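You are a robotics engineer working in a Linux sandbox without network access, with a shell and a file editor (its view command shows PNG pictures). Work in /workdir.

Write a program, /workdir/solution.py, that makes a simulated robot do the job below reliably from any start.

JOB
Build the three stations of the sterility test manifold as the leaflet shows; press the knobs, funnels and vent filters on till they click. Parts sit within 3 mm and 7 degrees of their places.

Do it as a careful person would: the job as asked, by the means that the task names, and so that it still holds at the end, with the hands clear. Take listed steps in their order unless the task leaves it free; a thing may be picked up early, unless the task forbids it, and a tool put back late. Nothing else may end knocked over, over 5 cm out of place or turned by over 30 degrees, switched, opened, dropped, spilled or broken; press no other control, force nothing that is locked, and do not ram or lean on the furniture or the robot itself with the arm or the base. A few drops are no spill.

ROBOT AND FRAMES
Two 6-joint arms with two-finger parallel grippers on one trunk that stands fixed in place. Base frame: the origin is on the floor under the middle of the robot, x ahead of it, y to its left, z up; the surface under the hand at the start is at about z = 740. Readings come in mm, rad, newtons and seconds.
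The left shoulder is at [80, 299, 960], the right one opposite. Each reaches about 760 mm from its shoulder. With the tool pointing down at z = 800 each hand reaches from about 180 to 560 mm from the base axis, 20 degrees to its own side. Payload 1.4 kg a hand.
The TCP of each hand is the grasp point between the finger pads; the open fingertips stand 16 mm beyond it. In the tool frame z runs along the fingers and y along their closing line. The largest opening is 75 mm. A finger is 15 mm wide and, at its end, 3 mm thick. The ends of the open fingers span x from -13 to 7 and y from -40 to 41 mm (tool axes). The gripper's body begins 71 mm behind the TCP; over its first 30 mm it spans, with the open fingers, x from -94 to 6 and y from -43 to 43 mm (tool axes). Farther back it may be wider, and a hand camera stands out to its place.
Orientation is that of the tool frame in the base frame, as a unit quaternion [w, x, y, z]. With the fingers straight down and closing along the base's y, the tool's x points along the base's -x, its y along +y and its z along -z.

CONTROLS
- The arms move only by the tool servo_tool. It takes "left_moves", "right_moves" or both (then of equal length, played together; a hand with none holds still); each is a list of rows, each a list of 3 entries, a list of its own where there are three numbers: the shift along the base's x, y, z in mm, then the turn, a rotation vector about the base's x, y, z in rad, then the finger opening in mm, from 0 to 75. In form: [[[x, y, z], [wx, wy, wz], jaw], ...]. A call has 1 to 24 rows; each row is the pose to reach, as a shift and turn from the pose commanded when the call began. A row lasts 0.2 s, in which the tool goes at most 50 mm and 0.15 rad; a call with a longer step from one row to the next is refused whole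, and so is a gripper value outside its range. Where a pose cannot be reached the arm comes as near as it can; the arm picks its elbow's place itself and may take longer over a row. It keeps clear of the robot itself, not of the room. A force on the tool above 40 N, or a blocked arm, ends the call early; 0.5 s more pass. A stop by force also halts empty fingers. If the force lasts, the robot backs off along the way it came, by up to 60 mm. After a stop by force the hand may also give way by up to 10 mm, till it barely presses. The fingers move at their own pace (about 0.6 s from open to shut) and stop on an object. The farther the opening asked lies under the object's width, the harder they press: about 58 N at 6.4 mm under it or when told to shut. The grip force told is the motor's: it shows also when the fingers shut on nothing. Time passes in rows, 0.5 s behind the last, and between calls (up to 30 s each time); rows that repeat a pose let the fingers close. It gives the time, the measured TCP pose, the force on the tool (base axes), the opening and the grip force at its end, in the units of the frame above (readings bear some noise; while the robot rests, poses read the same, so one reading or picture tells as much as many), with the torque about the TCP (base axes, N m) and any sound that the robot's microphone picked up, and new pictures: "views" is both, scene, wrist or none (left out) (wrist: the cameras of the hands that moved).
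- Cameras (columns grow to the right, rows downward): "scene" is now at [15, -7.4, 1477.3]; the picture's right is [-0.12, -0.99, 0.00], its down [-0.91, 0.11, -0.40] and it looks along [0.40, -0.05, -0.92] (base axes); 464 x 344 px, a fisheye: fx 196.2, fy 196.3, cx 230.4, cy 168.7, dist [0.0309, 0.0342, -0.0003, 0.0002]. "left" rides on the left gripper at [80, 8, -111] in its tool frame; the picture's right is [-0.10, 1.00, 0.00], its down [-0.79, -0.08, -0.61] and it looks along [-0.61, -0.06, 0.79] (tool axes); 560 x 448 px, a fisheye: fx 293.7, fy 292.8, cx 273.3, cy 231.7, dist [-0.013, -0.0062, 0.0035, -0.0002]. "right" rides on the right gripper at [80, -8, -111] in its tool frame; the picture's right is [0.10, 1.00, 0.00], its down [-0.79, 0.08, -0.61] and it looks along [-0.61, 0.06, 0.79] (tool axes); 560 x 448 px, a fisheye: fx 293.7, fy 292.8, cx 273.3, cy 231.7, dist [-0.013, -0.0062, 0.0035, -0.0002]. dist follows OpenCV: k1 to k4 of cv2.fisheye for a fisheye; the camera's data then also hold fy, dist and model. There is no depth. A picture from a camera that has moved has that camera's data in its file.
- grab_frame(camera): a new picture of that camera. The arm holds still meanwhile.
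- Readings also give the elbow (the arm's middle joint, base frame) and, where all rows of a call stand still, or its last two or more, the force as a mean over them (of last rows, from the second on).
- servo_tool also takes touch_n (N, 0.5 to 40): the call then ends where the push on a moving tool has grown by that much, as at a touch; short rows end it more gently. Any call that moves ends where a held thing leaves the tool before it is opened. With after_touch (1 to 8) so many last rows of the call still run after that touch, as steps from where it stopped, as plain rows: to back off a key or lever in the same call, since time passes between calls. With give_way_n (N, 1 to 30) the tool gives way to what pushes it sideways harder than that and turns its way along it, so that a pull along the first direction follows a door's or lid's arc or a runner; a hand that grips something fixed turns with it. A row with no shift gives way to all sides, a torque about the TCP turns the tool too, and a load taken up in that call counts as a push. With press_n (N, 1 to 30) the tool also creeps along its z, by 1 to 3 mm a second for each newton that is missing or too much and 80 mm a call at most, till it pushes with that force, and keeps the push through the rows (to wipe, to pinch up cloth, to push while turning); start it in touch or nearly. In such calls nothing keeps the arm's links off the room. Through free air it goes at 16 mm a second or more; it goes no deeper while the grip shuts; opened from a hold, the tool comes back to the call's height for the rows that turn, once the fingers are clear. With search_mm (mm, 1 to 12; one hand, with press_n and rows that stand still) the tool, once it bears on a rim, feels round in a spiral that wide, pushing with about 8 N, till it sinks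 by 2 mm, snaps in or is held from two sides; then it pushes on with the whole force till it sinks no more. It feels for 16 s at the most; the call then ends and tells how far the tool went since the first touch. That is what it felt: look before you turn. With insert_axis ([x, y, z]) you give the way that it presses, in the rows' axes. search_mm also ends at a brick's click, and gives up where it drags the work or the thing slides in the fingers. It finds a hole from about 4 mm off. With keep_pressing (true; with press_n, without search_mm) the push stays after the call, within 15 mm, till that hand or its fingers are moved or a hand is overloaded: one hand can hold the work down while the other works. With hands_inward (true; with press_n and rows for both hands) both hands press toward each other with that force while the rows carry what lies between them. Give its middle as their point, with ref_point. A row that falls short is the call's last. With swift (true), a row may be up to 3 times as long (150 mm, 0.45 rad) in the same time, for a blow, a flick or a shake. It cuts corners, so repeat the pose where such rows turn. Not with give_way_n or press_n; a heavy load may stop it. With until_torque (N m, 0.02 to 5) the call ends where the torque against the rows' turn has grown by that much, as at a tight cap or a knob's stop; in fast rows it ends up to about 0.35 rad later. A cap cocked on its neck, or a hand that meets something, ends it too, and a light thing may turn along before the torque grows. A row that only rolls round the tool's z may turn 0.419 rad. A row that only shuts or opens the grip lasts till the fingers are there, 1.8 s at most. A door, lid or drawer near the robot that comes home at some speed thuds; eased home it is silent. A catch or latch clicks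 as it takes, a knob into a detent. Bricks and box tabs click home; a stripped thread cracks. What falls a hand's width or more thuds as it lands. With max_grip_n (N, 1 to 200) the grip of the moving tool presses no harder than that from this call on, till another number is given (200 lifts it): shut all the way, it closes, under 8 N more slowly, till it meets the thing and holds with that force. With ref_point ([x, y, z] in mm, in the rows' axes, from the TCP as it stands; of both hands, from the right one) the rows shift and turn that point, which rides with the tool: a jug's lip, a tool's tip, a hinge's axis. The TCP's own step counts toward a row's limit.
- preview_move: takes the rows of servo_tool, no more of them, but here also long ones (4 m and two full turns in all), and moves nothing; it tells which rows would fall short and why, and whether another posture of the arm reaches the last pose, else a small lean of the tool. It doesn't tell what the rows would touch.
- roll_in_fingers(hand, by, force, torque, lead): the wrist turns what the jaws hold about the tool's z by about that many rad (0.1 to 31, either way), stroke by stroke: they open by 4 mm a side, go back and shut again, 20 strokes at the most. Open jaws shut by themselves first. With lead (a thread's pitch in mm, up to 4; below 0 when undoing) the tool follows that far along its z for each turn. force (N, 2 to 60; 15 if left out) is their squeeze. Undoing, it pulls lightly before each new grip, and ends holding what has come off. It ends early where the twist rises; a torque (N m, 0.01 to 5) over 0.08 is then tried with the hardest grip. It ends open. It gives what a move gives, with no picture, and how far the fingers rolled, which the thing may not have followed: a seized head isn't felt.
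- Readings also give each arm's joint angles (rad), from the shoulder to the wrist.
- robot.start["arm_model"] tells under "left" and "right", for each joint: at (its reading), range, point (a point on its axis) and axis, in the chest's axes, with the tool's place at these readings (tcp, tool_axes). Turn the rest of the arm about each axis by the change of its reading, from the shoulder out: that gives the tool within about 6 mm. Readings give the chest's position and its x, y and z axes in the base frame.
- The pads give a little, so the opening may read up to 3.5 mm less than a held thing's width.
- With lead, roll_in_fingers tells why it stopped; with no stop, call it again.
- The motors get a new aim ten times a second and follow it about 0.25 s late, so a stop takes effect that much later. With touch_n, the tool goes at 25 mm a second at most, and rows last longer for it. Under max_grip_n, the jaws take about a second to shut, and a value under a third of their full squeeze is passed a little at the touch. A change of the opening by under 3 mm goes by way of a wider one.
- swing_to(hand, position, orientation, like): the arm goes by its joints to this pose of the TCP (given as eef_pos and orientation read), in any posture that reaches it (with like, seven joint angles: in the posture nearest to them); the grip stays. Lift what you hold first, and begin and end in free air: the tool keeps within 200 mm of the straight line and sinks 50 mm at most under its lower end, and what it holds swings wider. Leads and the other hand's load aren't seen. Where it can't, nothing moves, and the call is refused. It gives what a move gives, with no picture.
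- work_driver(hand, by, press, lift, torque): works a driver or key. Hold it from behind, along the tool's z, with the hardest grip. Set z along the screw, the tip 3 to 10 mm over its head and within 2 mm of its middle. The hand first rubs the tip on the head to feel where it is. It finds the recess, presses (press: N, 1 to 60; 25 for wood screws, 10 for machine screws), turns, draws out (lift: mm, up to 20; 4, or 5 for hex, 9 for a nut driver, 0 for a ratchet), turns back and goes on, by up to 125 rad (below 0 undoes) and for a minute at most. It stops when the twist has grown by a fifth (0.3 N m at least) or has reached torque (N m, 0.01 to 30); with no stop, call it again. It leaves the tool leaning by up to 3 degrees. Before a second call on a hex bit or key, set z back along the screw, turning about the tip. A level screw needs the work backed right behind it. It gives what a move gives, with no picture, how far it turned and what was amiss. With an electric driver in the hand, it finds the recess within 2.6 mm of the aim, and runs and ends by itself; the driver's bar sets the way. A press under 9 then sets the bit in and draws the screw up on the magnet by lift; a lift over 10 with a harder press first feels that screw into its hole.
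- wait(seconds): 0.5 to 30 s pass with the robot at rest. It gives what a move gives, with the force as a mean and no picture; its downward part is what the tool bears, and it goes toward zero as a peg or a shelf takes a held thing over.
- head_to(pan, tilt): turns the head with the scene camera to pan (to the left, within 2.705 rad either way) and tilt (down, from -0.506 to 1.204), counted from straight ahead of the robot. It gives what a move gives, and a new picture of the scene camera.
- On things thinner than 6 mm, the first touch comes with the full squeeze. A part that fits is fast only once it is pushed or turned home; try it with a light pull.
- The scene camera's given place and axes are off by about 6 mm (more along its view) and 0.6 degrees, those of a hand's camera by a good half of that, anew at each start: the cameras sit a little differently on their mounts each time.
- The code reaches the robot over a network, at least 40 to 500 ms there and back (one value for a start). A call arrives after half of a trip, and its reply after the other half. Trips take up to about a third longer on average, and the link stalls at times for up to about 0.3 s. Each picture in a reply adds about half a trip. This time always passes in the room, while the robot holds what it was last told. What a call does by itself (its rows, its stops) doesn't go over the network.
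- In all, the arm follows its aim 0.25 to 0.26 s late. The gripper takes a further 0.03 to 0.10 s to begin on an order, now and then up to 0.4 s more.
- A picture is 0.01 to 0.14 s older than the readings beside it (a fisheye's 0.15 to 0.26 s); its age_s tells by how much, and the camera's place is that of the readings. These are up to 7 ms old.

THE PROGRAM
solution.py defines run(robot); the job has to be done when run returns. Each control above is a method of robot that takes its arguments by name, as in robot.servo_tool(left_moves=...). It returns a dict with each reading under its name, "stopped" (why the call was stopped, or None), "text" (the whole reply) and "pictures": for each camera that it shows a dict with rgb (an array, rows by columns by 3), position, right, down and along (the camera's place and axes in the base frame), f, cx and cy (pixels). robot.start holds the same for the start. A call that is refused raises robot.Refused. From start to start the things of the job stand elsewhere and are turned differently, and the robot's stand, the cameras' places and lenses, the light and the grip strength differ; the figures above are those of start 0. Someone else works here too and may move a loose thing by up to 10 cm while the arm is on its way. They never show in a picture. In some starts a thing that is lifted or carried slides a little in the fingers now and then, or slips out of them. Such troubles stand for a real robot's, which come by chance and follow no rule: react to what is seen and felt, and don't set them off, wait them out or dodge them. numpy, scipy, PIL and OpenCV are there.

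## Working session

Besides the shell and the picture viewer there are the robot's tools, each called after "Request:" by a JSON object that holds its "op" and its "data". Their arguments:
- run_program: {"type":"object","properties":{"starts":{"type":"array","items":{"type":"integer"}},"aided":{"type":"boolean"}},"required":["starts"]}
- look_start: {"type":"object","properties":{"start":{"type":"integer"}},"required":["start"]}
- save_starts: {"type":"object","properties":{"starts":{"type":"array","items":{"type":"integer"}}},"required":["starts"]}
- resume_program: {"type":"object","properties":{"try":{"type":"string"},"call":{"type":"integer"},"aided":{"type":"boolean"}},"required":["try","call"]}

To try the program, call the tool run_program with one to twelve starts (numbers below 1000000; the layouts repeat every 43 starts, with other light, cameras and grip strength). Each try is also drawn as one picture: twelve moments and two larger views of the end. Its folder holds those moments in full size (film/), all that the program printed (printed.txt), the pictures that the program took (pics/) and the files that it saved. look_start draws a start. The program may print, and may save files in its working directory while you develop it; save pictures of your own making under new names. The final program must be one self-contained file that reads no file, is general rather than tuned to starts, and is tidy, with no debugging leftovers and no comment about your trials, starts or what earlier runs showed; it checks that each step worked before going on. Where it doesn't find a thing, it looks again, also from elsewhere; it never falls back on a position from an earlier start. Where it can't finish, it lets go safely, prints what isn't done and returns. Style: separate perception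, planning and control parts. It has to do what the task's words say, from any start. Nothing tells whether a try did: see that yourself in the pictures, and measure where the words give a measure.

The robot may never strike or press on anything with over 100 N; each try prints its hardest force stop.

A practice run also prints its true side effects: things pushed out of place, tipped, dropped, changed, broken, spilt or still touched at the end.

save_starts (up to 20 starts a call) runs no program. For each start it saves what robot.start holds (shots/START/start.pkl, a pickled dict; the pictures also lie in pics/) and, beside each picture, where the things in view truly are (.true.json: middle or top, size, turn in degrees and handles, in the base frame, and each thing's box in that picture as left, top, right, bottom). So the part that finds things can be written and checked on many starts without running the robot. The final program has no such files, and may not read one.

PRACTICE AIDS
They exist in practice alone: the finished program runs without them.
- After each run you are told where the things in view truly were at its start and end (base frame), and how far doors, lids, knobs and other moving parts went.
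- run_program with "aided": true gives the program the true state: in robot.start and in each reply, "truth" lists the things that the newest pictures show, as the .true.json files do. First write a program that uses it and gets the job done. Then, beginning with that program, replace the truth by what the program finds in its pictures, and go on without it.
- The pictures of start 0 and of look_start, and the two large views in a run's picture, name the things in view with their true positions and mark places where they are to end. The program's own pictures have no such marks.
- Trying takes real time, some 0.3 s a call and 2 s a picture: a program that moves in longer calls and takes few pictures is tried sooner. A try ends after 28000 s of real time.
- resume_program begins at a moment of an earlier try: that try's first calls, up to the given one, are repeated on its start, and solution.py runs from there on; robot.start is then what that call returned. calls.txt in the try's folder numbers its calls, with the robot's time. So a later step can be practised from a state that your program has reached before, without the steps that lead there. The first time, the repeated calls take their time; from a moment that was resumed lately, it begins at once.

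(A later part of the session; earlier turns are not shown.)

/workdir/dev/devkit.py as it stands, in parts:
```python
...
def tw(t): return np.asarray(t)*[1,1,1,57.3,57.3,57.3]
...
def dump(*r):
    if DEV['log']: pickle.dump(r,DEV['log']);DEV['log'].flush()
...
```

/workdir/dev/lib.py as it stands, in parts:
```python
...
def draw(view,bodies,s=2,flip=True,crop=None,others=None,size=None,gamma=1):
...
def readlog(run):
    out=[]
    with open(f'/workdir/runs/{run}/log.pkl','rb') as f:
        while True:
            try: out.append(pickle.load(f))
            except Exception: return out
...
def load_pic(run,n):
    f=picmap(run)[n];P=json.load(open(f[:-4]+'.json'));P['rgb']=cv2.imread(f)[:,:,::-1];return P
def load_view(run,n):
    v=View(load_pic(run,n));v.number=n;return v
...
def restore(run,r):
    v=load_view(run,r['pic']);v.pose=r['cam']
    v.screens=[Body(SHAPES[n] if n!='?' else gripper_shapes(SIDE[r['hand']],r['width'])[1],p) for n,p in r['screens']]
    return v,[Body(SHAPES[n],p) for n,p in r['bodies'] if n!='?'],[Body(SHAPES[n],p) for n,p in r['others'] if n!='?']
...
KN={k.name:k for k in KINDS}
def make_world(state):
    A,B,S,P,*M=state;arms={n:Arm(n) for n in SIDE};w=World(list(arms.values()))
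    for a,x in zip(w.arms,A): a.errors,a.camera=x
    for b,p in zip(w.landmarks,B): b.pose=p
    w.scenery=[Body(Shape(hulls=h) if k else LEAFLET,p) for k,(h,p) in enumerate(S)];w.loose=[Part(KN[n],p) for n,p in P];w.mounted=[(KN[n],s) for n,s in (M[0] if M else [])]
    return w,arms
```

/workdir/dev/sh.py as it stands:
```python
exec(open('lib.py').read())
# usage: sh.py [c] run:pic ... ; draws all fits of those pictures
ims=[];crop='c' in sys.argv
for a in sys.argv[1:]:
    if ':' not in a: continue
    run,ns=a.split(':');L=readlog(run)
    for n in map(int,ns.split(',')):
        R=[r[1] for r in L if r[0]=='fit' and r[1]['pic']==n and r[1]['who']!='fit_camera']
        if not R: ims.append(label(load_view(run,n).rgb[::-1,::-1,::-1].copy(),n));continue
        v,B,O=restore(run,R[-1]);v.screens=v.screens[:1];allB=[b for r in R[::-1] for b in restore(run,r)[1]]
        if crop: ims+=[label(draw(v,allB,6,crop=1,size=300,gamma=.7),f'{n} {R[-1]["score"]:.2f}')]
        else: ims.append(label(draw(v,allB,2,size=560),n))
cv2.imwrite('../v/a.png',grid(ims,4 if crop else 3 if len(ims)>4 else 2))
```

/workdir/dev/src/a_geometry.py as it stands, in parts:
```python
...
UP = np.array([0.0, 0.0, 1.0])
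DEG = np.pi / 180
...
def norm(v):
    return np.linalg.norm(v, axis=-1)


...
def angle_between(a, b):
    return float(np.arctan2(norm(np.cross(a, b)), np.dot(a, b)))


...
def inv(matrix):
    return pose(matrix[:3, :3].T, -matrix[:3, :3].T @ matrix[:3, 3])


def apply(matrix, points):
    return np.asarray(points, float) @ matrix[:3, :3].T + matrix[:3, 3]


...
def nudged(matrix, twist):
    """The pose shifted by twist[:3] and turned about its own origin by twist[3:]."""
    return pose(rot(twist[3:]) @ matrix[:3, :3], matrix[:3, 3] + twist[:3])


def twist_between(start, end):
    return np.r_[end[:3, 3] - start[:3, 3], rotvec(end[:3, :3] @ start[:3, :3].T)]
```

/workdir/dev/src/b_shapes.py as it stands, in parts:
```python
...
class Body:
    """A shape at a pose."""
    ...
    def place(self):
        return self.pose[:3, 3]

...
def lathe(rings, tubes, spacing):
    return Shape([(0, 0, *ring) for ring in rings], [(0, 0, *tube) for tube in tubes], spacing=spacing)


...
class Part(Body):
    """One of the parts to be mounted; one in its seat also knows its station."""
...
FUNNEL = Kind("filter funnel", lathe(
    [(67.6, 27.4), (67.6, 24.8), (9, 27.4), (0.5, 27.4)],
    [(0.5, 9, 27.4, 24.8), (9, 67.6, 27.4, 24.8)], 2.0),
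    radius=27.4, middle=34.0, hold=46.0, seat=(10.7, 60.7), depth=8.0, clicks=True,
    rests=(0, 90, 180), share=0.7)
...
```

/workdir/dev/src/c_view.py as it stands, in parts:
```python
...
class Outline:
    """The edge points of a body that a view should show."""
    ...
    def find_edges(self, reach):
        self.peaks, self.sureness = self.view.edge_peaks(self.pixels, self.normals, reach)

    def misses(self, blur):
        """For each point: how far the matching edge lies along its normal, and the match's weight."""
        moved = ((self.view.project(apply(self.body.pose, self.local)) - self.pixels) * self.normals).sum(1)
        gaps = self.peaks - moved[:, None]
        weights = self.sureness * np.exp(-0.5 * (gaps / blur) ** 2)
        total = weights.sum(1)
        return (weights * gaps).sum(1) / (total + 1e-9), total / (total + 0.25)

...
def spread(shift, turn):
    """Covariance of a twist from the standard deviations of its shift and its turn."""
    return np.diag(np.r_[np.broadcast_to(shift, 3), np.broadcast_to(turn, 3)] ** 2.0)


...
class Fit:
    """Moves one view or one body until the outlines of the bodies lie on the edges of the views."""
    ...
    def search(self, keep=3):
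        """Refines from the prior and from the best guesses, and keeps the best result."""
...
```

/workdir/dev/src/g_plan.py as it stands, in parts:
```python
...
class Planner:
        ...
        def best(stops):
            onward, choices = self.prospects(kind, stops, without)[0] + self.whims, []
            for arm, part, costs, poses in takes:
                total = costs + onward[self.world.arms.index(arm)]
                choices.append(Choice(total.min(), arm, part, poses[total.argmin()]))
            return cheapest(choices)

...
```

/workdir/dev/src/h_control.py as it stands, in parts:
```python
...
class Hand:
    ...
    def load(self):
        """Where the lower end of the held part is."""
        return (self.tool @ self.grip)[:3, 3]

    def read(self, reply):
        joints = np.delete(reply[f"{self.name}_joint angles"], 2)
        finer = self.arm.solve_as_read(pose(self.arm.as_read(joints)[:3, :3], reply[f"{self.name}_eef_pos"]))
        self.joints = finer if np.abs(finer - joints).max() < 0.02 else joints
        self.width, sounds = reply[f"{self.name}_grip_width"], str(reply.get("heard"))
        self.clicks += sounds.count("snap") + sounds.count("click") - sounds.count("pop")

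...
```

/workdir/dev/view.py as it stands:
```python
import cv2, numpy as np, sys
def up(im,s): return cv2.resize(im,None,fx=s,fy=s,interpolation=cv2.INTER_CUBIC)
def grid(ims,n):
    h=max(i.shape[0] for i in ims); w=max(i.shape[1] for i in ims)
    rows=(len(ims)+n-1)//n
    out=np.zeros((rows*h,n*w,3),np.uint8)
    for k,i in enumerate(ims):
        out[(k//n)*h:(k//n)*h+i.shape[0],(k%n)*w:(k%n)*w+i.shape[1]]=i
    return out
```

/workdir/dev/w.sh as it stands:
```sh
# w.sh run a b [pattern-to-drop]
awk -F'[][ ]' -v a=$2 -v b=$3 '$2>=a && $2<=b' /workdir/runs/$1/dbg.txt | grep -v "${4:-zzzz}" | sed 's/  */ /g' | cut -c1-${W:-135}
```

View /workdir/v/a.png

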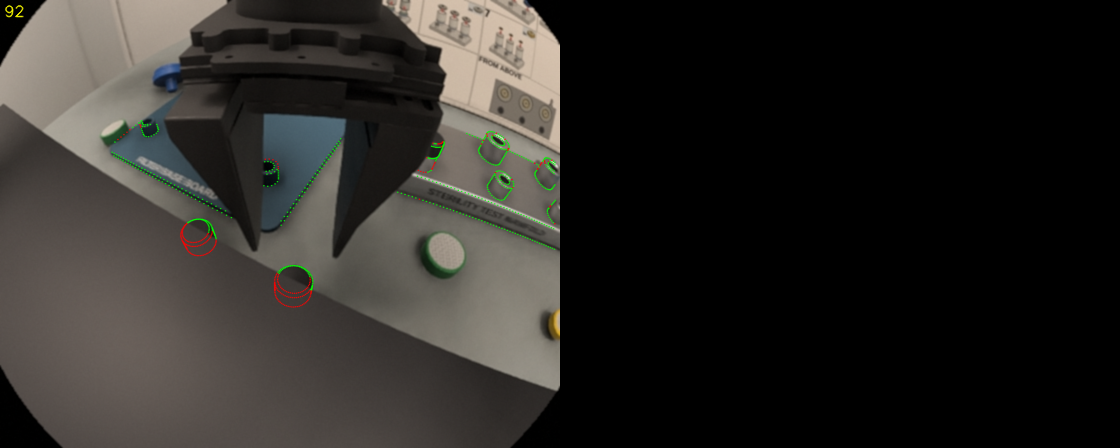

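```bash
cd /workdir/dev; rm ../v/a.png; python3 sh.py 016_start8:294,306 016_start21:337 016_start22:33
```

```text
(no output)
```

View /workdir/v/a.png

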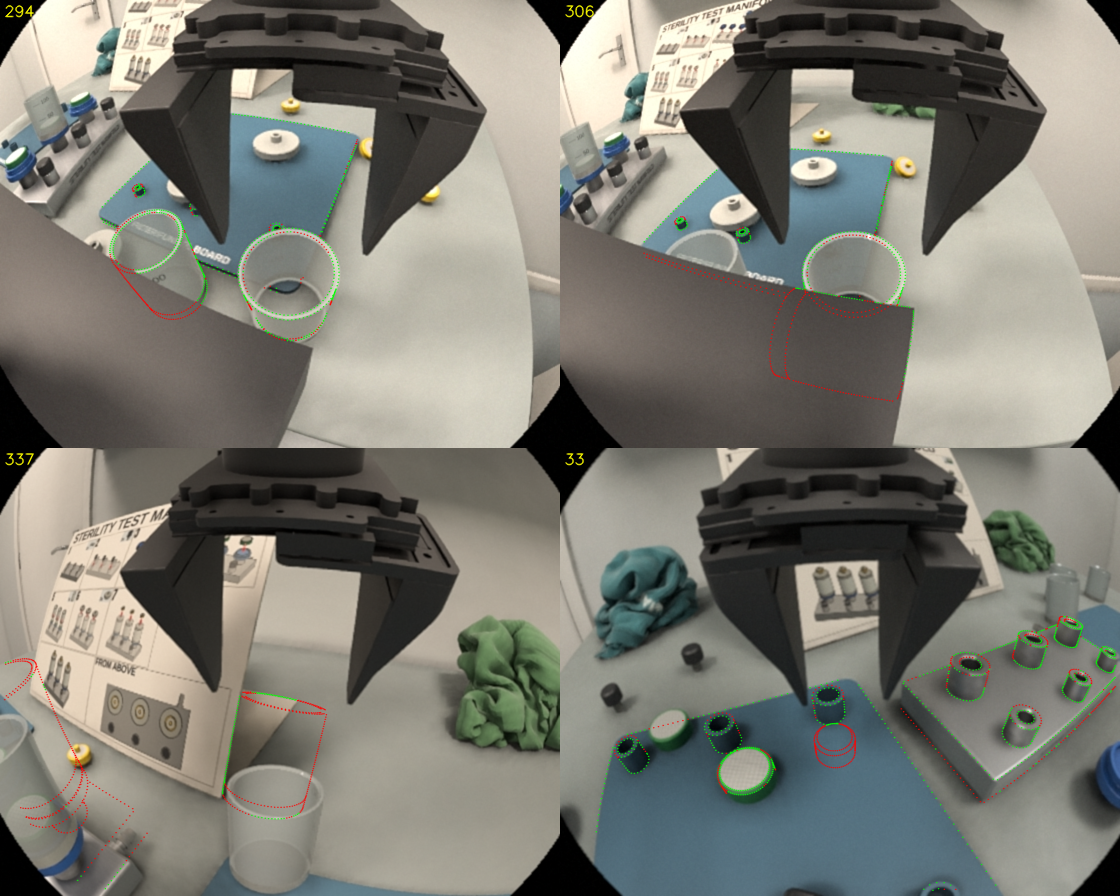

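```bash
cd /workdir/dev; cat > /tmp/q.py <<'EOF'
exec(open('lib.py').read())
run=sys.argv[1];a,b=map(int,sys.argv[2:4]);L=readlog(run);n=0
for r in L:
    if r[0]=='call':
        n=r[1]
        if a<=n<=b:
            d=r[4];print(n,r[2],d.get('t'),{k:len(v) for k,v in r[3].items() if 'moves' in k},[np.round(d[k],3) for k in d if 'joint angles' in k and k.split('_')[0] in str(r[3])[:20]])
            if r[2]=='grab_frame': P=load_pic(run,n);print('   ',P['position'],P.get('age_s'))
    if r[0]=='move' and a<=n<=b: print('   aim',r[4][-1].round(3),r[5])
    if r[0]=='fit' and a<=n<=b: print('   fit',r[1]['who'],round(r[1]['score'],2),r[1]['prior'][:3,3])
EOF
python3 /tmp/q.py 016_start21 334 339 | sed 's/  */ /g'; sh w.sh 016_start21 333 335; grep "found filter funnel" ../runs/016_start21/dbg.txt | cut -c1-170; grep "overview" ../runs/016_start21/dbg.txt | cut -c1-100;  rm ../v/a.png; python3 sh.py 016_start21:334,339
```

```text
[335 552s] register manifold pic 335 score 0.58 n 1615 surprise 3.4 [-0.43 1.06 -0.33 -0.03 0.01 0.23]
[335 552s] refit filter base pic 335 score 0.37 like 0.09 n 192 tilt 0.1 [499.54 -27.5 772.08] [-0.01 -0.29 0.08 0.04 -0.04 -0. ]
[335 552s] refit filter funnel pic 335 score 0.59 like 1.00 n 327 tilt 0.3 [499.47 -27.51 799.86] [-0.06 0. -0.92 -0.19 0.26 0. ]
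[335 552s] CHECK filter funnel home True clicked 1
[335 552s] ===== fetch filter funnel 2.9 right [ 586.9 -136.96 746.32] [0.27 1.17 0.75 0.88 1.52 0.02]
[30 70s] found filter funnel ['[358. -63. 774.] t0 s0.65 e12.3', '[ 627. -389.  773.] t1 s0.60 e8.8', '[ 594. -136.  779.] t13 s0.51 e6.5']
[337 555s] found filter funnel ['[ 603. -131.  788.] t35 s0.40 e2.9', '[601.  -6. 765.] t96 s0.43 e2.8', '[537.  17. 766.] t94 s0.47 e2.3']
[339 563s] found filter funnel []
[368 638s] found filter funnel ['[ 592. -137.  780.] t13 s0.51 e5.8']
[3 8s] overview [(0.54, array([479.32,  57.55, 736.58])), (0.64, array([454.17, 330.64, 737.78])), (
[341 572s] overview [(0.56, array([478.65,  58.67, 734.53])), (0.67, array([453.77, 331.04, 737.57])Traceback (most recent call last):
  File "/tmp/q.py", line 1, in <module>
    exec(open('lib.py').read())
    ~~~~^^^^^^^^^^^^^^^^^^^^^^^
  File "<string>", line 6, in <module>
ModuleNotFoundError: No module named 'view'
Traceback (most recent call last):
  File "/workdir/dev/sh.py", line 9, in <module>
    if not R: ims.append(label(load_view(run,n).rgb[::-1,::-1,::-1].copy(),n));continue
                               ~~~~~~~~~^^^^^^^
  File "<string>", line 40, in load_view
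  File "<string>", line 38, in load_pic
KeyError: 334
```

View /workdir/v/a.png

```text
The path /workdir/v/a.png does not exist. Please provide a valid path.
```

```bash
cd /workdir/dev; cp /tmp/q.py q.py; python3 q.py 016_start21 335 339 | sed 's/  */ /g'; python3 sh.py 016_start21:339,370; sh w.sh 016_start21 369 378 | head -12
```

```text
335 grab_frame None {} []
 [394.6, -112.7, 956.0] 0.189
 fit match 0.58 [ 388.78 -109.4 954. ]
 fit refit 0.37 [499.56 -27.2 772. ]
 fit refit 0.59 [499.52 -27.52 800.78]
336 servo_tool 555.0 {'right_moves': 8} [array([0.27, 1.18, 0. , 0.54, 1.07, 1.53, 0.01])]
 aim [0.27 1.16 0.58 1.05 1.52 0.01] route
337 grab_frame None {} []
 [487.4, -185.2, 918.7] 0.186
 fit match 0.09 [ 481.61 -184.53 917.63]
 fit refit 0.27 [ 586.9 -136.96 746.32]
338 servo_tool 562.7 {'right_moves': 4} [array([0.29, 0.99, 0. , 0.93, 0.74, 1.6 , 0.17])]
 aim [0.29 1. 0.91 0.75 1.61 0.17] route
339 grab_frame None {} []
 [480.5, -164.5, 904.4] 0.176
 fit match 0.1 [ 475.03 -163.16 902.32]
 fit refit 0.35 [ 583.73 -131.78 760.78]
[370 658s] register manifold pic 370 score 0.59 n 277 surprise 4.6 [ 2.89 -0.27 1.3 0.1 -0.21 0.08]
[370 658s] refit filter funnel pic 370 score 0.56 like 1.00 n 329 tilt 12.4 [ 584.57 -135.64 745.29] [ 0.32 1.95 -1.53 0.02 -0.3 0. ]
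[370 658s] replan filter funnel 3.1 right [ 584.57 -135.64 745.29] [0.28 1.16 0.78 0.85 1.53 0.02]
[373 662s] refit filter funnel pic 373 score 0.55 like 1.00 n 315 tilt 11.9 [ 587.45 -134.02 748.82] [ 2.89 1.62 3.52 0.28 -0.5 -0.05]
[377 667s] take miss [-0.69 -0.07 -1.81]
```

View /workdir/v/a.png

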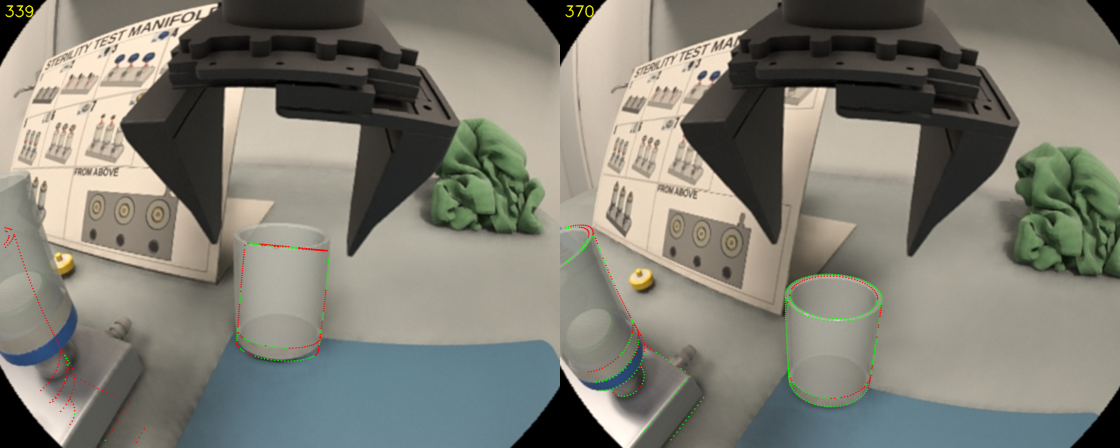

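```bash
cd /workdir/dev; cat > q2.py <<'EOF'
exec(open('lib.py').read())
run='016_start21';L=readlog(run);w,arms=make_world([r for r in L if r[0]=='world' and r[1]<=337][-1][2]);ims=[]
for n in (337,339,370):
    r=[r[1] for r in L if r[0]=='fit' and r[1]['pic']==n][0];v,B,O=restore(run,r);best=[];rng=np.random.default_rng(0);B=B+[w.boards[1],w.scenery[0],Part(FUNNEL,[r[1] for r in L if r[0]=='fit' and r[1]['pic']==370][-1]['bodies'][0][1])]
    for k in range(14):
        v.pose=nudged(r['prior'],rng.normal(size=6)*[15,5,15,.01,.04,.01]*(k>0));f=Fit(v,spread(8,1.5*DEG),[v],B,O).search();best.append((f.score,v.pose))
    s,v.pose=max(best,key=lambda x:x[0]);print(n,round(s,2),tw(twist_between(r['prior'],v.pose)),'given',tw(twist_between(r['prior'],load_view(run,n).pose)),r['joints']);ims.append(draw(v,B,2,size=420))
cv2.imwrite('../v/a.png',grid(ims,3))
EOF
rm ../v/a.png; python3 q2.py; grep -n "^33[5-9]\|^34[01]" ../runs/016_start21/calls.txt | cut -c1-260
```

```text
337 0.51 [13.2   4.79 11.97  2.15 -4.92 -0.14] given [ 5.79 -0.67  1.07 -0.91  4.74  0.07] [0.27 1.18 0.53 1.08 1.53 0.01]
339 0.49 [-15.82  -5.2  -14.53  -1.08   4.35   0.22] given [ 5.47 -1.34  2.08 -1.11  4.99  0.12] [0.29 0.99 0.93 0.73 1.6  0.17]
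370 0.56 [ 0.23  1.09  0.8  -0.07 -0.88 -0.53] given [ 8.53 -1.69  1.9  -1.08  5.03 -0.27] [0.26 1.14 0.6  1.02 1.52 0.01]
335:335 552.0 s grab_frame
336:336 555.0 s servo_tool
337:337 555.2 s grab_frame
338:338 562.7 s servo_tool
339:339 562.9 s grab_frame
340:340 570.7 s servo_tool
341:341 571.9 s head_to
```

View /workdir/v/a.png

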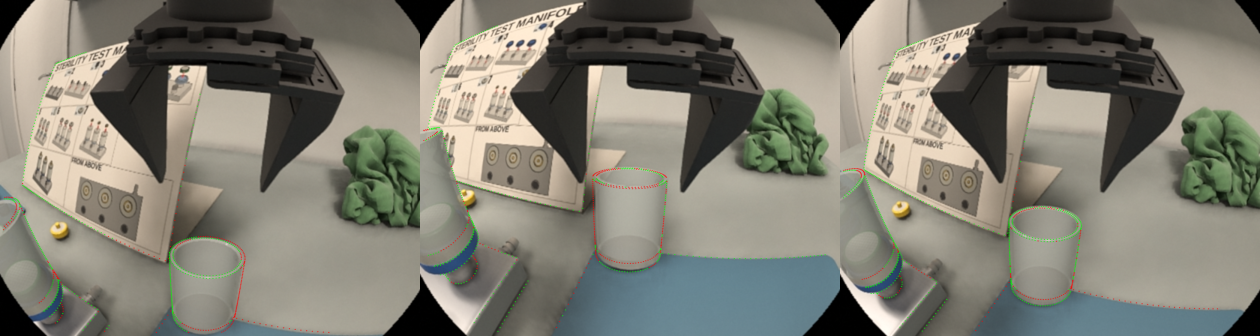

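```bash
cd /workdir/dev; cat > q3.py <<'EOF'
exec(open('lib.py').read())
for run in sorted(sum([glob.glob(f'/workdir/runs/{a}*') for a in sys.argv[1:]],[])):
    run=os.path.basename(run);L=readlog(run);V={};mv=None
    for r in L:
        if r[0]=='move': mv=r
        if r[0]=='view': V[r[1]]=dict(j=r[3],mv=mv,f=[],hand=r[2])
        if r[0]=='fit' and r[1]['who']=='match': V[r[1]['pic']]['f'].append(r[1])
    out=[]
    for n,v in V.items():
        m=[f for f in v['f']];d=v['mv'][4][-1]-v['mv'][3]
        if m and (max(f['score'] for f in m)<.42 or (n>40 and min(norm(twist_between(f['prior'],f['cam'])[3:]) for f in m[:1])>1.5*DEG)):
            out.append(f"   {n} s{max(f['score'] for f in m):.2f} n{m[0]['count']} rot{norm(twist_between(m[0]['prior'],m[0]['cam'])[3:])/DEG:.1f} {v['mv'][5]} rows{len(v['mv'][4])} el {v['j'][2]:.2f} d{d[2]:.2f} err{(v['j']-v['mv'][4][-1])[2]:.3f}")
    print(run,len(V),'unregistered',sum(not v['f'] for v in V.values()),'odd',len(out));print('\n'.join(out[:8]))
EOF
python3 q3.py 014 016
```

```text
014_start12 144 unregistered 25 odd 0

014_start16 203 unregistered 48 odd 0

014_start17 193 unregistered 42 odd 0

014_start4 140 unregistered 27 odd 0

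016_start1 134 unregistered 20 odd 0

016_start15 122 unregistered 20 odd 0

016_start21 147 unregistered 24 odd 2
   337 s0.09 n316 rot0.1 route rows8 el 0.53 d-0.69 err-0.046
   339 s0.10 n174 rot0.1 route rows4 el 0.93 d0.33 err0.029
016_start22 151 unregistered 29 odd 0

016_start3 209 unregistered 38 odd 0

016_start6 225 unregistered 40 odd 0

016_start7 149 unregistered 31 odd 1
   377 s0.39 n873 rot0.1 slide rows6 el 1.73 d-0.10 err0.010
016_start8 188 unregistered 30 odd 0
```

```bash
cd /workdir/dev; W=120 sh w.sh 016_start8 385 425 "overview\|board\|register"; echo; W=120 sh w.sh 016_start8 578 600 "overview\|board\|register" | head -12
```

```text
[387 783s] refit filter base pic 387 score 0.54 like 0.00 n 217 tilt 0.4 [214.49 4.68 772.02] [-0.45 0.12 0.02 0.04 -0.3
[387 783s] refit filter funnel pic 387 score 0.62 like 1.00 n 260 tilt 0.5 [214.47 5.08 800.15] [ 0.16 0.42 -0.57 0.14 0
[387 783s] CHECK filter funnel home True clicked 1
[387 783s] ===== fetch filter funnel 3.6 right [ 197.52 -296.35 739.57] [-0.02 0.52 2.24 0.89 1.58 -0.06]
[389 788s] refit filter funnel pic 389 score 0.65 like 1.00 n 163 tilt 3.7 [ 201.87 -297.71 739.39] [ 4.35 -1.36 -0.18 -
[389 788s] replan filter funnel 3.9 right [ 201.87 -297.71 739.39] [-0.01 0.46 2.29 0.84 1.59 -0.04]
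[392 792s] refit filter funnel pic 392 score 0.58 like 1.00 n 163 tilt 3.6 [ 201.84 -298.33 738.6 ] [-0.03 -0.62 -0.79 0
[395 797s] take miss [-0.53 0.09 0.43]
[396 799s] closed 53.4 54.8
[397 800s] ===== deliver 2.0 85.0 [376.24 58.4 800.7 ] [0.57 0.85 1.28 1. 1.02 1.5 ] slant 31
[399 806s] held pic 399 score 0.50 n 156 in tool [-1.72 0.07 -0.9 -0.29 -1.44 -0.08]
[399 806s] refit filter base pic 399 score 0.46 like 1.00 n 110 tilt 0.2 [376.08 58.67 771.91] [-0.17 0.52 -0.09 -0.23 0
[402 810s] held pic 402 score 0.50 n 156 in tool [-0.48 0.01 -0.38 -0.02 -0.59 -0.01]
[402 810s] refit filter base pic 402 score 0.56 like 0.79 n 136 tilt 0.1 [375.51 58.37 772. ] [-0.72 0.36 -0. -0.05 0.14
[402 810s] stage1 off [ 0.05 2.08 -1.21] tilt 1.1
[405 814s] held pic 405 score 0.50 n 156 in tool [-0.49 0.03 -0.37 -0.03 -0.57 -0.01]
[405 814s] refit filter base pic 405 score 0.60 like 0.65 n 141 tilt 0.1 [375.9 57.81 771.57] [-0.32 -0.05 -0.43 0.1 0.0
[405 814s] stage2 off [-0.61 0.17 0.64] tilt 2.1 bias [-0. -0.02 0. ]
[406 817s] entered [1.45 1.57 8.01] of 8.0 force [-0.5 1.3 -2.5]
[407 818s] NUDGED [1.01 4.03 7.25]
[409 820s] held pic 409 score 0.50 n 156 in tool [-0.46 0.04 -0.18 -0.01 -0.44 -0. ]
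[409 820s] refit filter base pic 409 score 0.53 like 0.26 n 113 tilt 0.1 [376.34 57.84 771.69] [-0.05 0.37 -0.31 0.08 0.
[409 820s] ON RIM? [0.81 1.94 7.98]
[412 824s] held pic 412 score 0.51 n 157 in tool [-2.7 0.07 -1.83 -0.08 -3.08 -0.02]
[412 824s] refit filter base pic 412 score 0.48 like 1.00 n 113 tilt 0.3 [376.06 57.3 771.89] [-0.52 0.22 -0.11 0.23 -0.
[415 829s] held pic 415 score 0.50 n 158 in tool [-0.48 0.01 -0.73 -0.04 -0.77 -0.03]
[415 829s] refit filter base pic 415 score 0.53 like 0.41 n 128 tilt 0.1 [375.75 57.42 771.88] [-0.75 0.27 -0.12 -0.1 -0
[415 829s] stage1 off [-0.89 3.09 -1.55] tilt 1.0
[418 832s] held pic 418 score 0.50 n 158 in tool [-0.6 0.01 -0.65 -0.03 -0.81 -0.02]
[418 832s] refit filter base pic 418 score 0.49 like 0.29 n 120 tilt 0.1 [375.97 58.34 772.03] [-0.31 0.96 0.03 -0.05 -0
[418 832s] stage2 off [-1.19 5.1 5.23] tilt 1.6 bias [ 0. -0.02 0. ]
[421 837s] held pic 421 score 0.57 n 181 in tool [ -9.34 -0.17 -7.13 0.21 -10.18 0.11]
[421 837s] refit filter base pic 421 score 0.46 like 0.51 n 59 tilt 0.1 [375.26 59.35 771.96] [-1.32 2.43 -0.04 -0.11 -0
[424 842s] held pic 424 score 0.55 n 181 in tool [-0.1 0.31 0.31 -0.16 0.09 -0.15]
[424 842s] refit filter base pic 424 score 0.22 like 0.00 n 132 tilt 0.1 [379.33 55.89 771.98] [ 2.79 -0.97 -0.02 0.01 0
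[424 842s] stage1 off [-0.21 -2.89 -2.75] tilt 0.6

[578 1089s] refit funnel lid pic 578 score 0.55 like 1.00 n 204 tilt 0.3 [ 189.88 -207.22 738.62] [-0.6 -0.63 -1.03 0.4 
[578 1089s] replan funnel lid 4.3 right [ 189.88 -207.22 738.62] [0.32 0.37 2.48 0.5 1.44 0.39]
[581 1093s] refit funnel lid pic 581 score 0.23 like 1.00 n 217 tilt 0.4 [ 189.62 -207.51 739.68] [-0.26 -0.29 1.06 -0.0
[582 1096s] SETBACK the fingers do not get round the funnel lid
[582 1096s] ===== fetch funnel lid 4.5 right [ 189.62 -207.51 739.68] [0.27 0.35 2.52 0.48 1.42 0.48]
[584 1097s] refit funnel lid pic 584 score 0.47 like 1.00 n 207 tilt 0.2 [ 189.89 -207.3 738.73] [ 0.27 0.21 -0.95 0.05 
[584 1097s] found funnel lid ['[ 190. -207. 750.] t0 s0.47 e3.4']
[584 1097s] replan funnel lid 4.6 right [ 189.99 -207.32 738.55] [0.27 0.35 2.51 0.48 1.42 0.49]
[587 1104s] refit funnel lid pic 587 score 0.31 like 1.00 n 215 tilt 0.8 [ 190.13 -207.35 738.53] [ 0.15 -0.03 -0.02 0.5
[588 1107s] SETBACK the fingers do not get round the funnel lid
[588 1107s] ===== fetch funnel lid 4.2 right [ 190.13 -207.35 738.53] [0.26 0.35 2.52 0.47 1.42 0.48]
[590 1108s] refit funnel lid pic 590 score 0.46 like 1.00 n 208 tilt 0.8 [ 189.65 -207.17 739.05] [-0.48 0.18 0.52 -0.52
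```

```bash
cd /workdir/dev; rm ../v/a.png; python3 sh.py 016_start8:392,399,418,424; W=110 sh w.sh 016_start8 426 530 "overview\|board\|register\|refit\|held\|stage1" | head -44
```

```text
[427 846s] stage2 off [ 0.58 -0.43 7.63] tilt 0.3 bias [ 0.02 0.02 -0. ]
[428 850s] entered [ 3.28 -3.48 18.32] of 8.0 force [ 0.3 1.8 -4.8]
[429 851s] NUDGED [ 2.46 -2.22 18.33]
[431 852s] ON RIM? [ 4.96 0.59 19.75]
[439 863s] stage2 off [ 1.98 1.47 13.17] tilt 0.7 bias [-0.11 0.29 0. ]
[441 868s] SETBACK the filter funnel does not go into its seat
[441 868s] ===== deliver 4.7 85.0 [376.48 56.98 800.7 ] [0.5 0.98 1.24 1.02 0.71 1.38] slant 49
[449 877s] stage2 off [1.31 1.77 7.64] tilt 0.3 bias [ 0.01 -0.05 -0. ]
[450 881s] entered [ 4.53 -3.2 18.21] of 8.0 force [-0.4 2.5 -5.8]
[451 882s] NUDGED [ 4.01 -2.33 18.51]
[453 883s] ON RIM? [ 4.45 0.83 19.99]
[462 896s] stage2 off [2.63 2.24 7.79] tilt 1.3 bias [ 0.13 -0.4 -0. ]
[471 908s] stage2 off [1.75 1.44 7.7 ] tilt 0.4 bias [-0.13 0.41 0. ]
[480 921s] stage2 off [ 0.38 -0.14 7.75] tilt 0.3 bias [-0.03 0.16 0. ]
[481 925s] entered [ 4.27 -3.11 18.32] of 8.0 force [-0. 2. -5.7]
[482 926s] NUDGED [ 3.66 -2.38 18.83]
[484 927s] ON RIM? [ 5.12 0.51 19.98]
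[486 931s] SETBACK the filter funnel does not go into its seat
[486 931s] ===== deliver 8.2 None [355. -90. 739.5] [0.17 0.88 1.74 0.85 0.77 1.11] slant 49
[492 944s] set down [1.15 1.37 2.26] [-0.1 0.8 -2.9]
[495 949s] ===== fetch filter funnel 1.3 right [355. -90. 739.5] [ 0.57 0.37 2.16 0.21 1.46 -0.29]
[498 957s] found filter funnel ['[338. -65. 773.] t0 s0.61 e7.1', '[354. -31. 801.] t96 s0.41 e2.7', '[194. -7
[498 957s] replan filter funnel 2.9 right [337.77 -65.39 738.57] [ 0.63 0.41 2.1 0.32 1.3 -0.77]
[500 964s] replan filter funnel 1.8 right [337.42 -65.33 738.96] [ 0.63 0.41 2.11 0.31 1.3 -0.77]
[506 972s] take miss [0.31 0.25 0.32]
[507 974s] closed 52.8 54.8
[508 976s] ===== deliver 0.2 85.0 [376.13 57.92 800.7 ] [ 0.83 0.64 1.45 0.64 1.56 -0.05] slant 22
[516 987s] stage2 off [ 0.04 0.65 -1.15] tilt 0.5 bias [-0.23 0.01 0. ]
[517 990s] entered [0.28 0.41 3.76] of 8.0 force [ 0. 0.7 -1.8]
[518 992s] slid [ 0.98 0.76 -0.93] force [ 0.2 0.8 -2.5]
[519 993s] EXTRA {'heard': 'snap'}
[519 993s] pressed 8 [-1.43 1.6 -3.59] force [-0.2 0.1 -7.5]
[523 998s] CHECK filter funnel home True clicked 1
[523 998s] ===== fetch funnel lid 1.5 right [ 400.27 -300.08 746.49] [-0.04 0.47 2.12 0.26 1.55 -0.08]
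[525 1004s] replan funnel lid 1.6 right [ 398.88 -300.51 746.2 ] [-0.03 0.47 2.14 0.25 1.56 -0.08]
```

View /workdir/v/a.png

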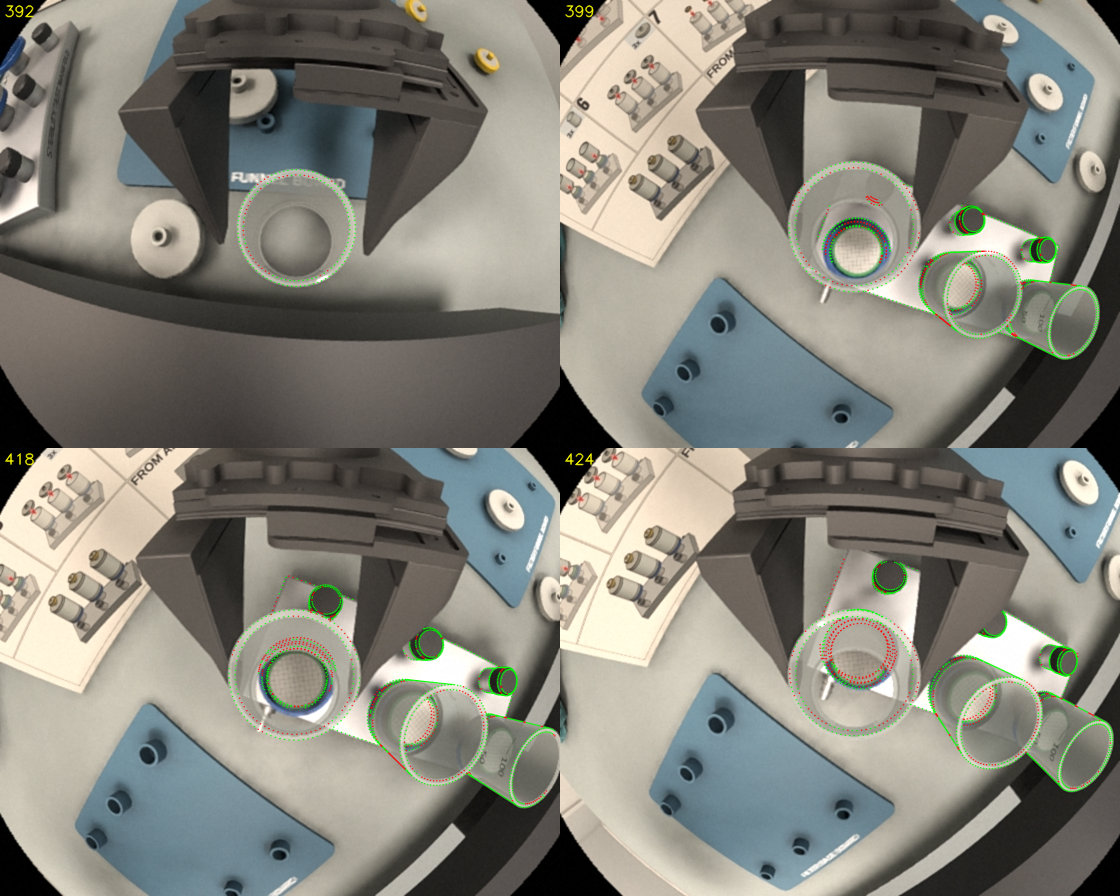

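```bash
cd /workdir/dev; cat > q4.py <<'EOF'
exec(open('lib.py').read())
import collections
S=collections.defaultdict(list);FV=[]
for run in sorted(sum([glob.glob(f'/workdir/runs/{a}*') for a in sys.argv[1:]],[])):
    run=os.path.basename(run);L=readlog(run);seq=[]
    for r in L+[('move',0,0,0,0,'release')]:
        if r[0]=='fit' and r[1]['who']=='refit' and r[1]['bodies'][0][0]==FUNNEL.name and r[1]['score']>.52 and r[1]['count']>250: FV.append((run,r[1]))
        if r[0]=='fit' and r[1]['who']=='fit_held':
            f=r[1];T=inv(f['cam']@inv(f['mount']));seq.append((f,T@f['prior'],T@f['bodies'][0][1]))
        if r[0]=='move' and r[5]=='release' and seq:
            k=KN[seq[0][0]['bodies'][0][0]];lean=lambda g:np.arctan2(g[0,2],-g[2,2])/DEG;h=lambda g:apply(g,(0,0,k.hold))
            d=lambda a,b:np.r_[(h(b)-h(a))[[0,2]],lean(b)-lean(a)]
            a,b=d(seq[0][1],seq[0][2]),d(seq[0][2],seq[min(2,len(seq)-1)][2]);S[k.name].append(np.r_[a,b])
            if np.abs(a/[2.5,2.5,6]).max()>1 or np.abs(b/[1.2,1.2,2.5]).max()>1: print(run,seq[0][0]['pic'],k.name,'lean',round(lean(seq[0][1])),a.round(1),b.round(1),len(seq),round(seq[0][0]['score'],2))
            seq=[]
for k,v in S.items(): print(k,len(v),np.median(v,0),'mad',1.48*np.median(np.abs(v-np.median(v,0)),0))
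pickle.dump(FV,open('/tmp/fv.pkl','wb'))
EOF
python3 q4.py 014 016 | sed 's/  */ /g'; cat > q5.py <<'EOF'
exec(open('lib.py').read())
FV=pickle.load(open('/tmp/fv.pkl','rb'));V=[]
for run,r in FV:
    P=r['bodies'][0][1];e=apply(inv(P),r['cam'][:3,3]);a=angle_between(e-(0,0,34),UP)/DEG
    if a<42: v,B,O=restore(run,r);V.append((v,B[0],a,r['pic'],run))
print([(x[4][-2:],x[3],round(x[2]),round(x[1].place[2])) for x in V]);V=[x for x in V if x[1].place[2]<780]
for z in (0,1,3,5,7,8,9,10,12):
    row=[]
    for rad in (23,23.5,24,24.5,25,25.5,26):
        w=[]
        for v,b,*_ in V:
            sh=lathe([(z,rad)],[(0.5,67.6,27.4,max(rad,24.8))],1);sh.flanks=np.zeros((0,5));o=Outline(v,Body(sh,b.pose))
            if len(o): o.find_edges(2);w+=list(o.misses(.6)[1])
        row.append(np.mean(w))
    print(z,np.array(row),len(w))
EOF
python3 q5.py
```

```text
014_start12 95 valve knob lean 129 [ 1.6 -3. -3. ] [0. 0. 0.] 1 0.48
014_start12 344 filter funnel lean -31 [ 0.8 -3.7 1.8] [ 0.2 -0.3 -0. ] 3 0.54
014_start16 193 valve knob lean -41 [ 0.9 1.3 -13.5] [-0.3 0.3 -0.5] 14 0.54
014_start16 516 membrane disc lean -26 [ 0.9 0.7 -3.3] [ 0.5 -1.9 2.1] 10 0.65
014_start16 627 filter funnel lean -30 [-1.8 3.5 -2.1] [ 0.2 -0.2 -0.1] 3 0.5
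014_start17 179 filter base lean -59 [-0.5 -4.4 2.9] [0. 0. 0.] 1 0.55
014_start17 228 membrane disc lean -22 [ 0.4 -1.4 2.1] [ 0.9 -1.5 -0.5] 6 0.67
014_start17 327 filter funnel lean -22 [-0.4 2.9 -1.4] [-0.2 0.3 -0.1] 7 0.45
014_start4 271 membrane disc lean -15 [ 0.3 -1.2 2.3] [ 0. 1.1 -3.4] 4 0.66
014_start4 330 filter funnel lean -23 [ 1.1 -3.3 1. ] [-0. 0.1 -0.1] 3 0.51
016_start1 355 filter funnel lean -29 [-0.9 3.2 -2.1] [ 0. -0. -0.1] 3 0.59
016_start21 262 membrane disc lean -48 [ 1.9 -1.2 -7.3] [-2.3 -0.1 6.7] 6 0.55
016_start21 322 filter funnel lean -29 [-0.9 3.9 -2. ] [-0. 0.1 -0.2] 3 0.49
016_start21 387 filter funnel lean -37 [-2. 3.2 -2.2] [-0. 0.1 -0. ] 3 0.54
016_start22 283 membrane disc lean -21 [-0.3 0.3 -0.1] [ 0.8 -1.3 -0.5] 3 0.68
016_start22 373 filter funnel lean -36 [-0.9 3.2 -2.3] [ 0.1 -0. 0. ] 3 0.51
016_start22 406 filter funnel lean -37 [-0.6 2.7 -2.3] [ 0.2 -0.2 0. ] 4 0.55
016_start22 607 vent filter lean -46 [ 2. -2.8 1.7] [-0. 0. -0.6] 3 0.53
016_start7 199 filter base lean -37 [-3.4 -2.1 0.4] [ 0.1 -0.1 -0.1] 3 0.54
016_start7 339 filter funnel lean -14 [-1.1 3.1 -0.8] [-0. 0.1 -0.1] 3 0.48
016_start8 510 filter funnel lean -22 [-1.2 2.9 -1.2] [ 0.1 0. -0.1] 3 0.55
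valve knob 41 [-0.15 0.26 -0.45 -0.02 0.01 0.04] mad [0.38 0.64 0.62 0.1 0.14 0.16]
filter base 31 [-0.21 -0.16 0.08 0.05 -0.11 -0.02] mad [0.56 0.32 0.3 0.14 0.21 0.12]
membrane disc 27 [-0.22 -0.47 0.12 0.37 -0.56 -0.34] mad [0.41 0.93 0.91 0.31 0.6 0.29]
filter funnel 28 [-0.52 0.74 -0.5 0.04 -0.02 -0.04] mad [0.71 2.1 0.95 0.13 0.2 0.1 ]
funnel lid 29 [-0.44 0.4 -0.06 0. 0. 0. ] mad [0.81 0.9 0.36 0.12 0.16 0.23]
vent filter 28 [-0.23 -0.25 -0.18 0.05 0. -0.07] mad [0.57 0.63 0.52 0.09 0.17 0.19]
[('12', 104, 35, 740), ('12', 308, 36, 740), ('12', 331, 37, 801), ('12', 424, 30, 801), ('12', 449, 37, 801), ('16', 548, 36, 746), ('16', 583, 38, 799), ('16', 585, 41, 740), ('16', 608, 42, 800), ('16', 653, 31, 801), ('16', 678, 32, 801), ('16', 703, 36, 801), ('16', 706, 41, 801), ('17', 317, 40, 740), ('17', 351, 41, 800), ('17', 473, 33, 800), ('17', 476, 39, 801), ('17', 611, 39, 800), ('17', 619, 39, 801), ('t4', 320, 39, 741), ('t4', 342, 40, 799), ('t4', 344, 28, 741), ('t4', 347, 34, 739), ('t4', 367, 31, 801), ('t4', 370, 35, 743), ('t4', 373, 40, 743), ('t4', 403, 36, 801), ('t4', 416, 29, 801), ('t4', 443, 30, 801), ('t4', 470, 29, 801), ('t1', 293, 35, 740), ('t1', 316, 37, 801), ('t1', 318, 36, 746), ('t1', 342, 38, 801), ('t1', 380, 30, 801), ('t1', 404, 36, 801), ('t1', 407, 41, 801), ('t1', 430, 41, 800), ('t1', 439, 39, 800), ('21', 286, 34, 739), ('21', 309, 36, 798), ('21', 412, 36, 800), ('21', 415, 40, 801), ('21', 447, 41, 800), ('22', 460, 38, 801), ('22', 489, 39, 800), ('t7', 329, 34, 743), ('t7', 332, 41, 744), ('t7', 352, 37, 799), ('t7', 421, 30, 801), ('t7', 447, 30, 801), ('t7', 475, 39, 801), ('t8', 269, 35, 743), ('t8', 272, 42, 743), ('t8', 294, 19, 742), ('t8', 363, 34, 740), ('t8', 366, 19, 741), ('t8', 387, 18, 800), ('t8', 500, 41, 739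), ('t8', 535, 30, 801), ('t8', 560, 29, 801)]
0 [0.36 0.32 0.3  0.33 0.38 0.4  0.4 ] 543
1 [0.33 0.31 0.33 0.4  0.44 0.42 0.34] 560
3 [0.36 0.43 0.47 0.44 0.33 0.23 0.22] 596
5 [0.45 0.37 0.28 0.24 0.27 0.29 0.25] 638
7 [0.25 0.27 0.29 0.3  0.23 0.14 0.09] 687
8 [0.28 0.31 0.28 0.2  0.12 0.09 0.07] 710
9 [0.31 0.26 0.17 0.11 0.09 0.08 0.07] 742
10 [0.23 0.15 0.1  0.09 0.08 0.08 0.11] 788
12 [0.1  0.08 0.08 0.11 0.19 0.28 0.31] 859
```

```bash
cd /workdir/dev; cat > q6.py <<'EOF'
exec(open('lib.py').read())
ims=[]
for run,n in (('016_start8',392),('016_start21',322),('016_start1',355)):
    r=[r[1] for r in readlog(run) if r[0]=='fit' and r[1]['pic']==n and r[1]['bodies'][0][0]==FUNNEL.name][0];v,B,O=restore(run,r)
    ims.append(draw(v,B,8,crop=1,size=500))
cv2.imwrite('../v/a.png',grid(ims,3))
EOF
rm ../v/a.png; python3 q6.py
```

```text
(no output)
```

View /workdir/v/a.png

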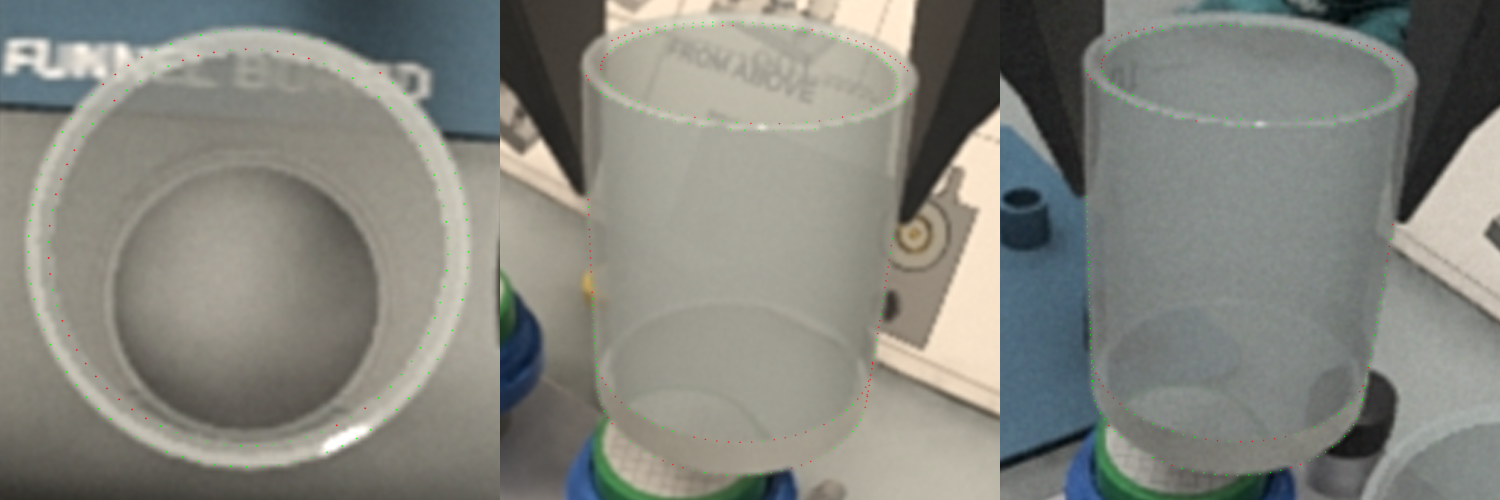

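```bash
cd /workdir/dev; cat > q6.py <<'EOF'
exec(open('lib.py').read())
ims=[]
for run,n in (('016_start21',322),('016_start1',355),('014_start4',330),('016_start22',373)):
    r=[r[1] for r in readlog(run) if r[0]=='fit' and r[1]['pic']==n and r[1]['bodies'][0][0]==FUNNEL.name][0];v,B,O=restore(run,r)
    s=3;im=up(v.rgb[:,:,::-1].copy(),s);o=Outline(v,B[0]);c=(o.pixels.max(0)+o.pixels.min(0))/2*s
    for P,col in ((r['prior'],(255,0,0)),(B[0].pose,(0,0,255))):
        i2=im.copy()
        for p in Outline(v,Part(FUNNEL,P)).pixels[::2]: cv2.circle(i2,tuple(np.round(((p+.5)*s-.5)*16).astype(int)),14,col,-1,cv2.LINE_AA,4)
        ims.append(cv2.getRectSubPix(i2,(380,480),tuple(map(float,c)))[::-1,::-1].copy())
cv2.imwrite('../v/a.png',grid(ims[::2]+ims[1::2],4))
EOF
rm ../v/a.png; python3 q6.py
```

```text
(no output)
```

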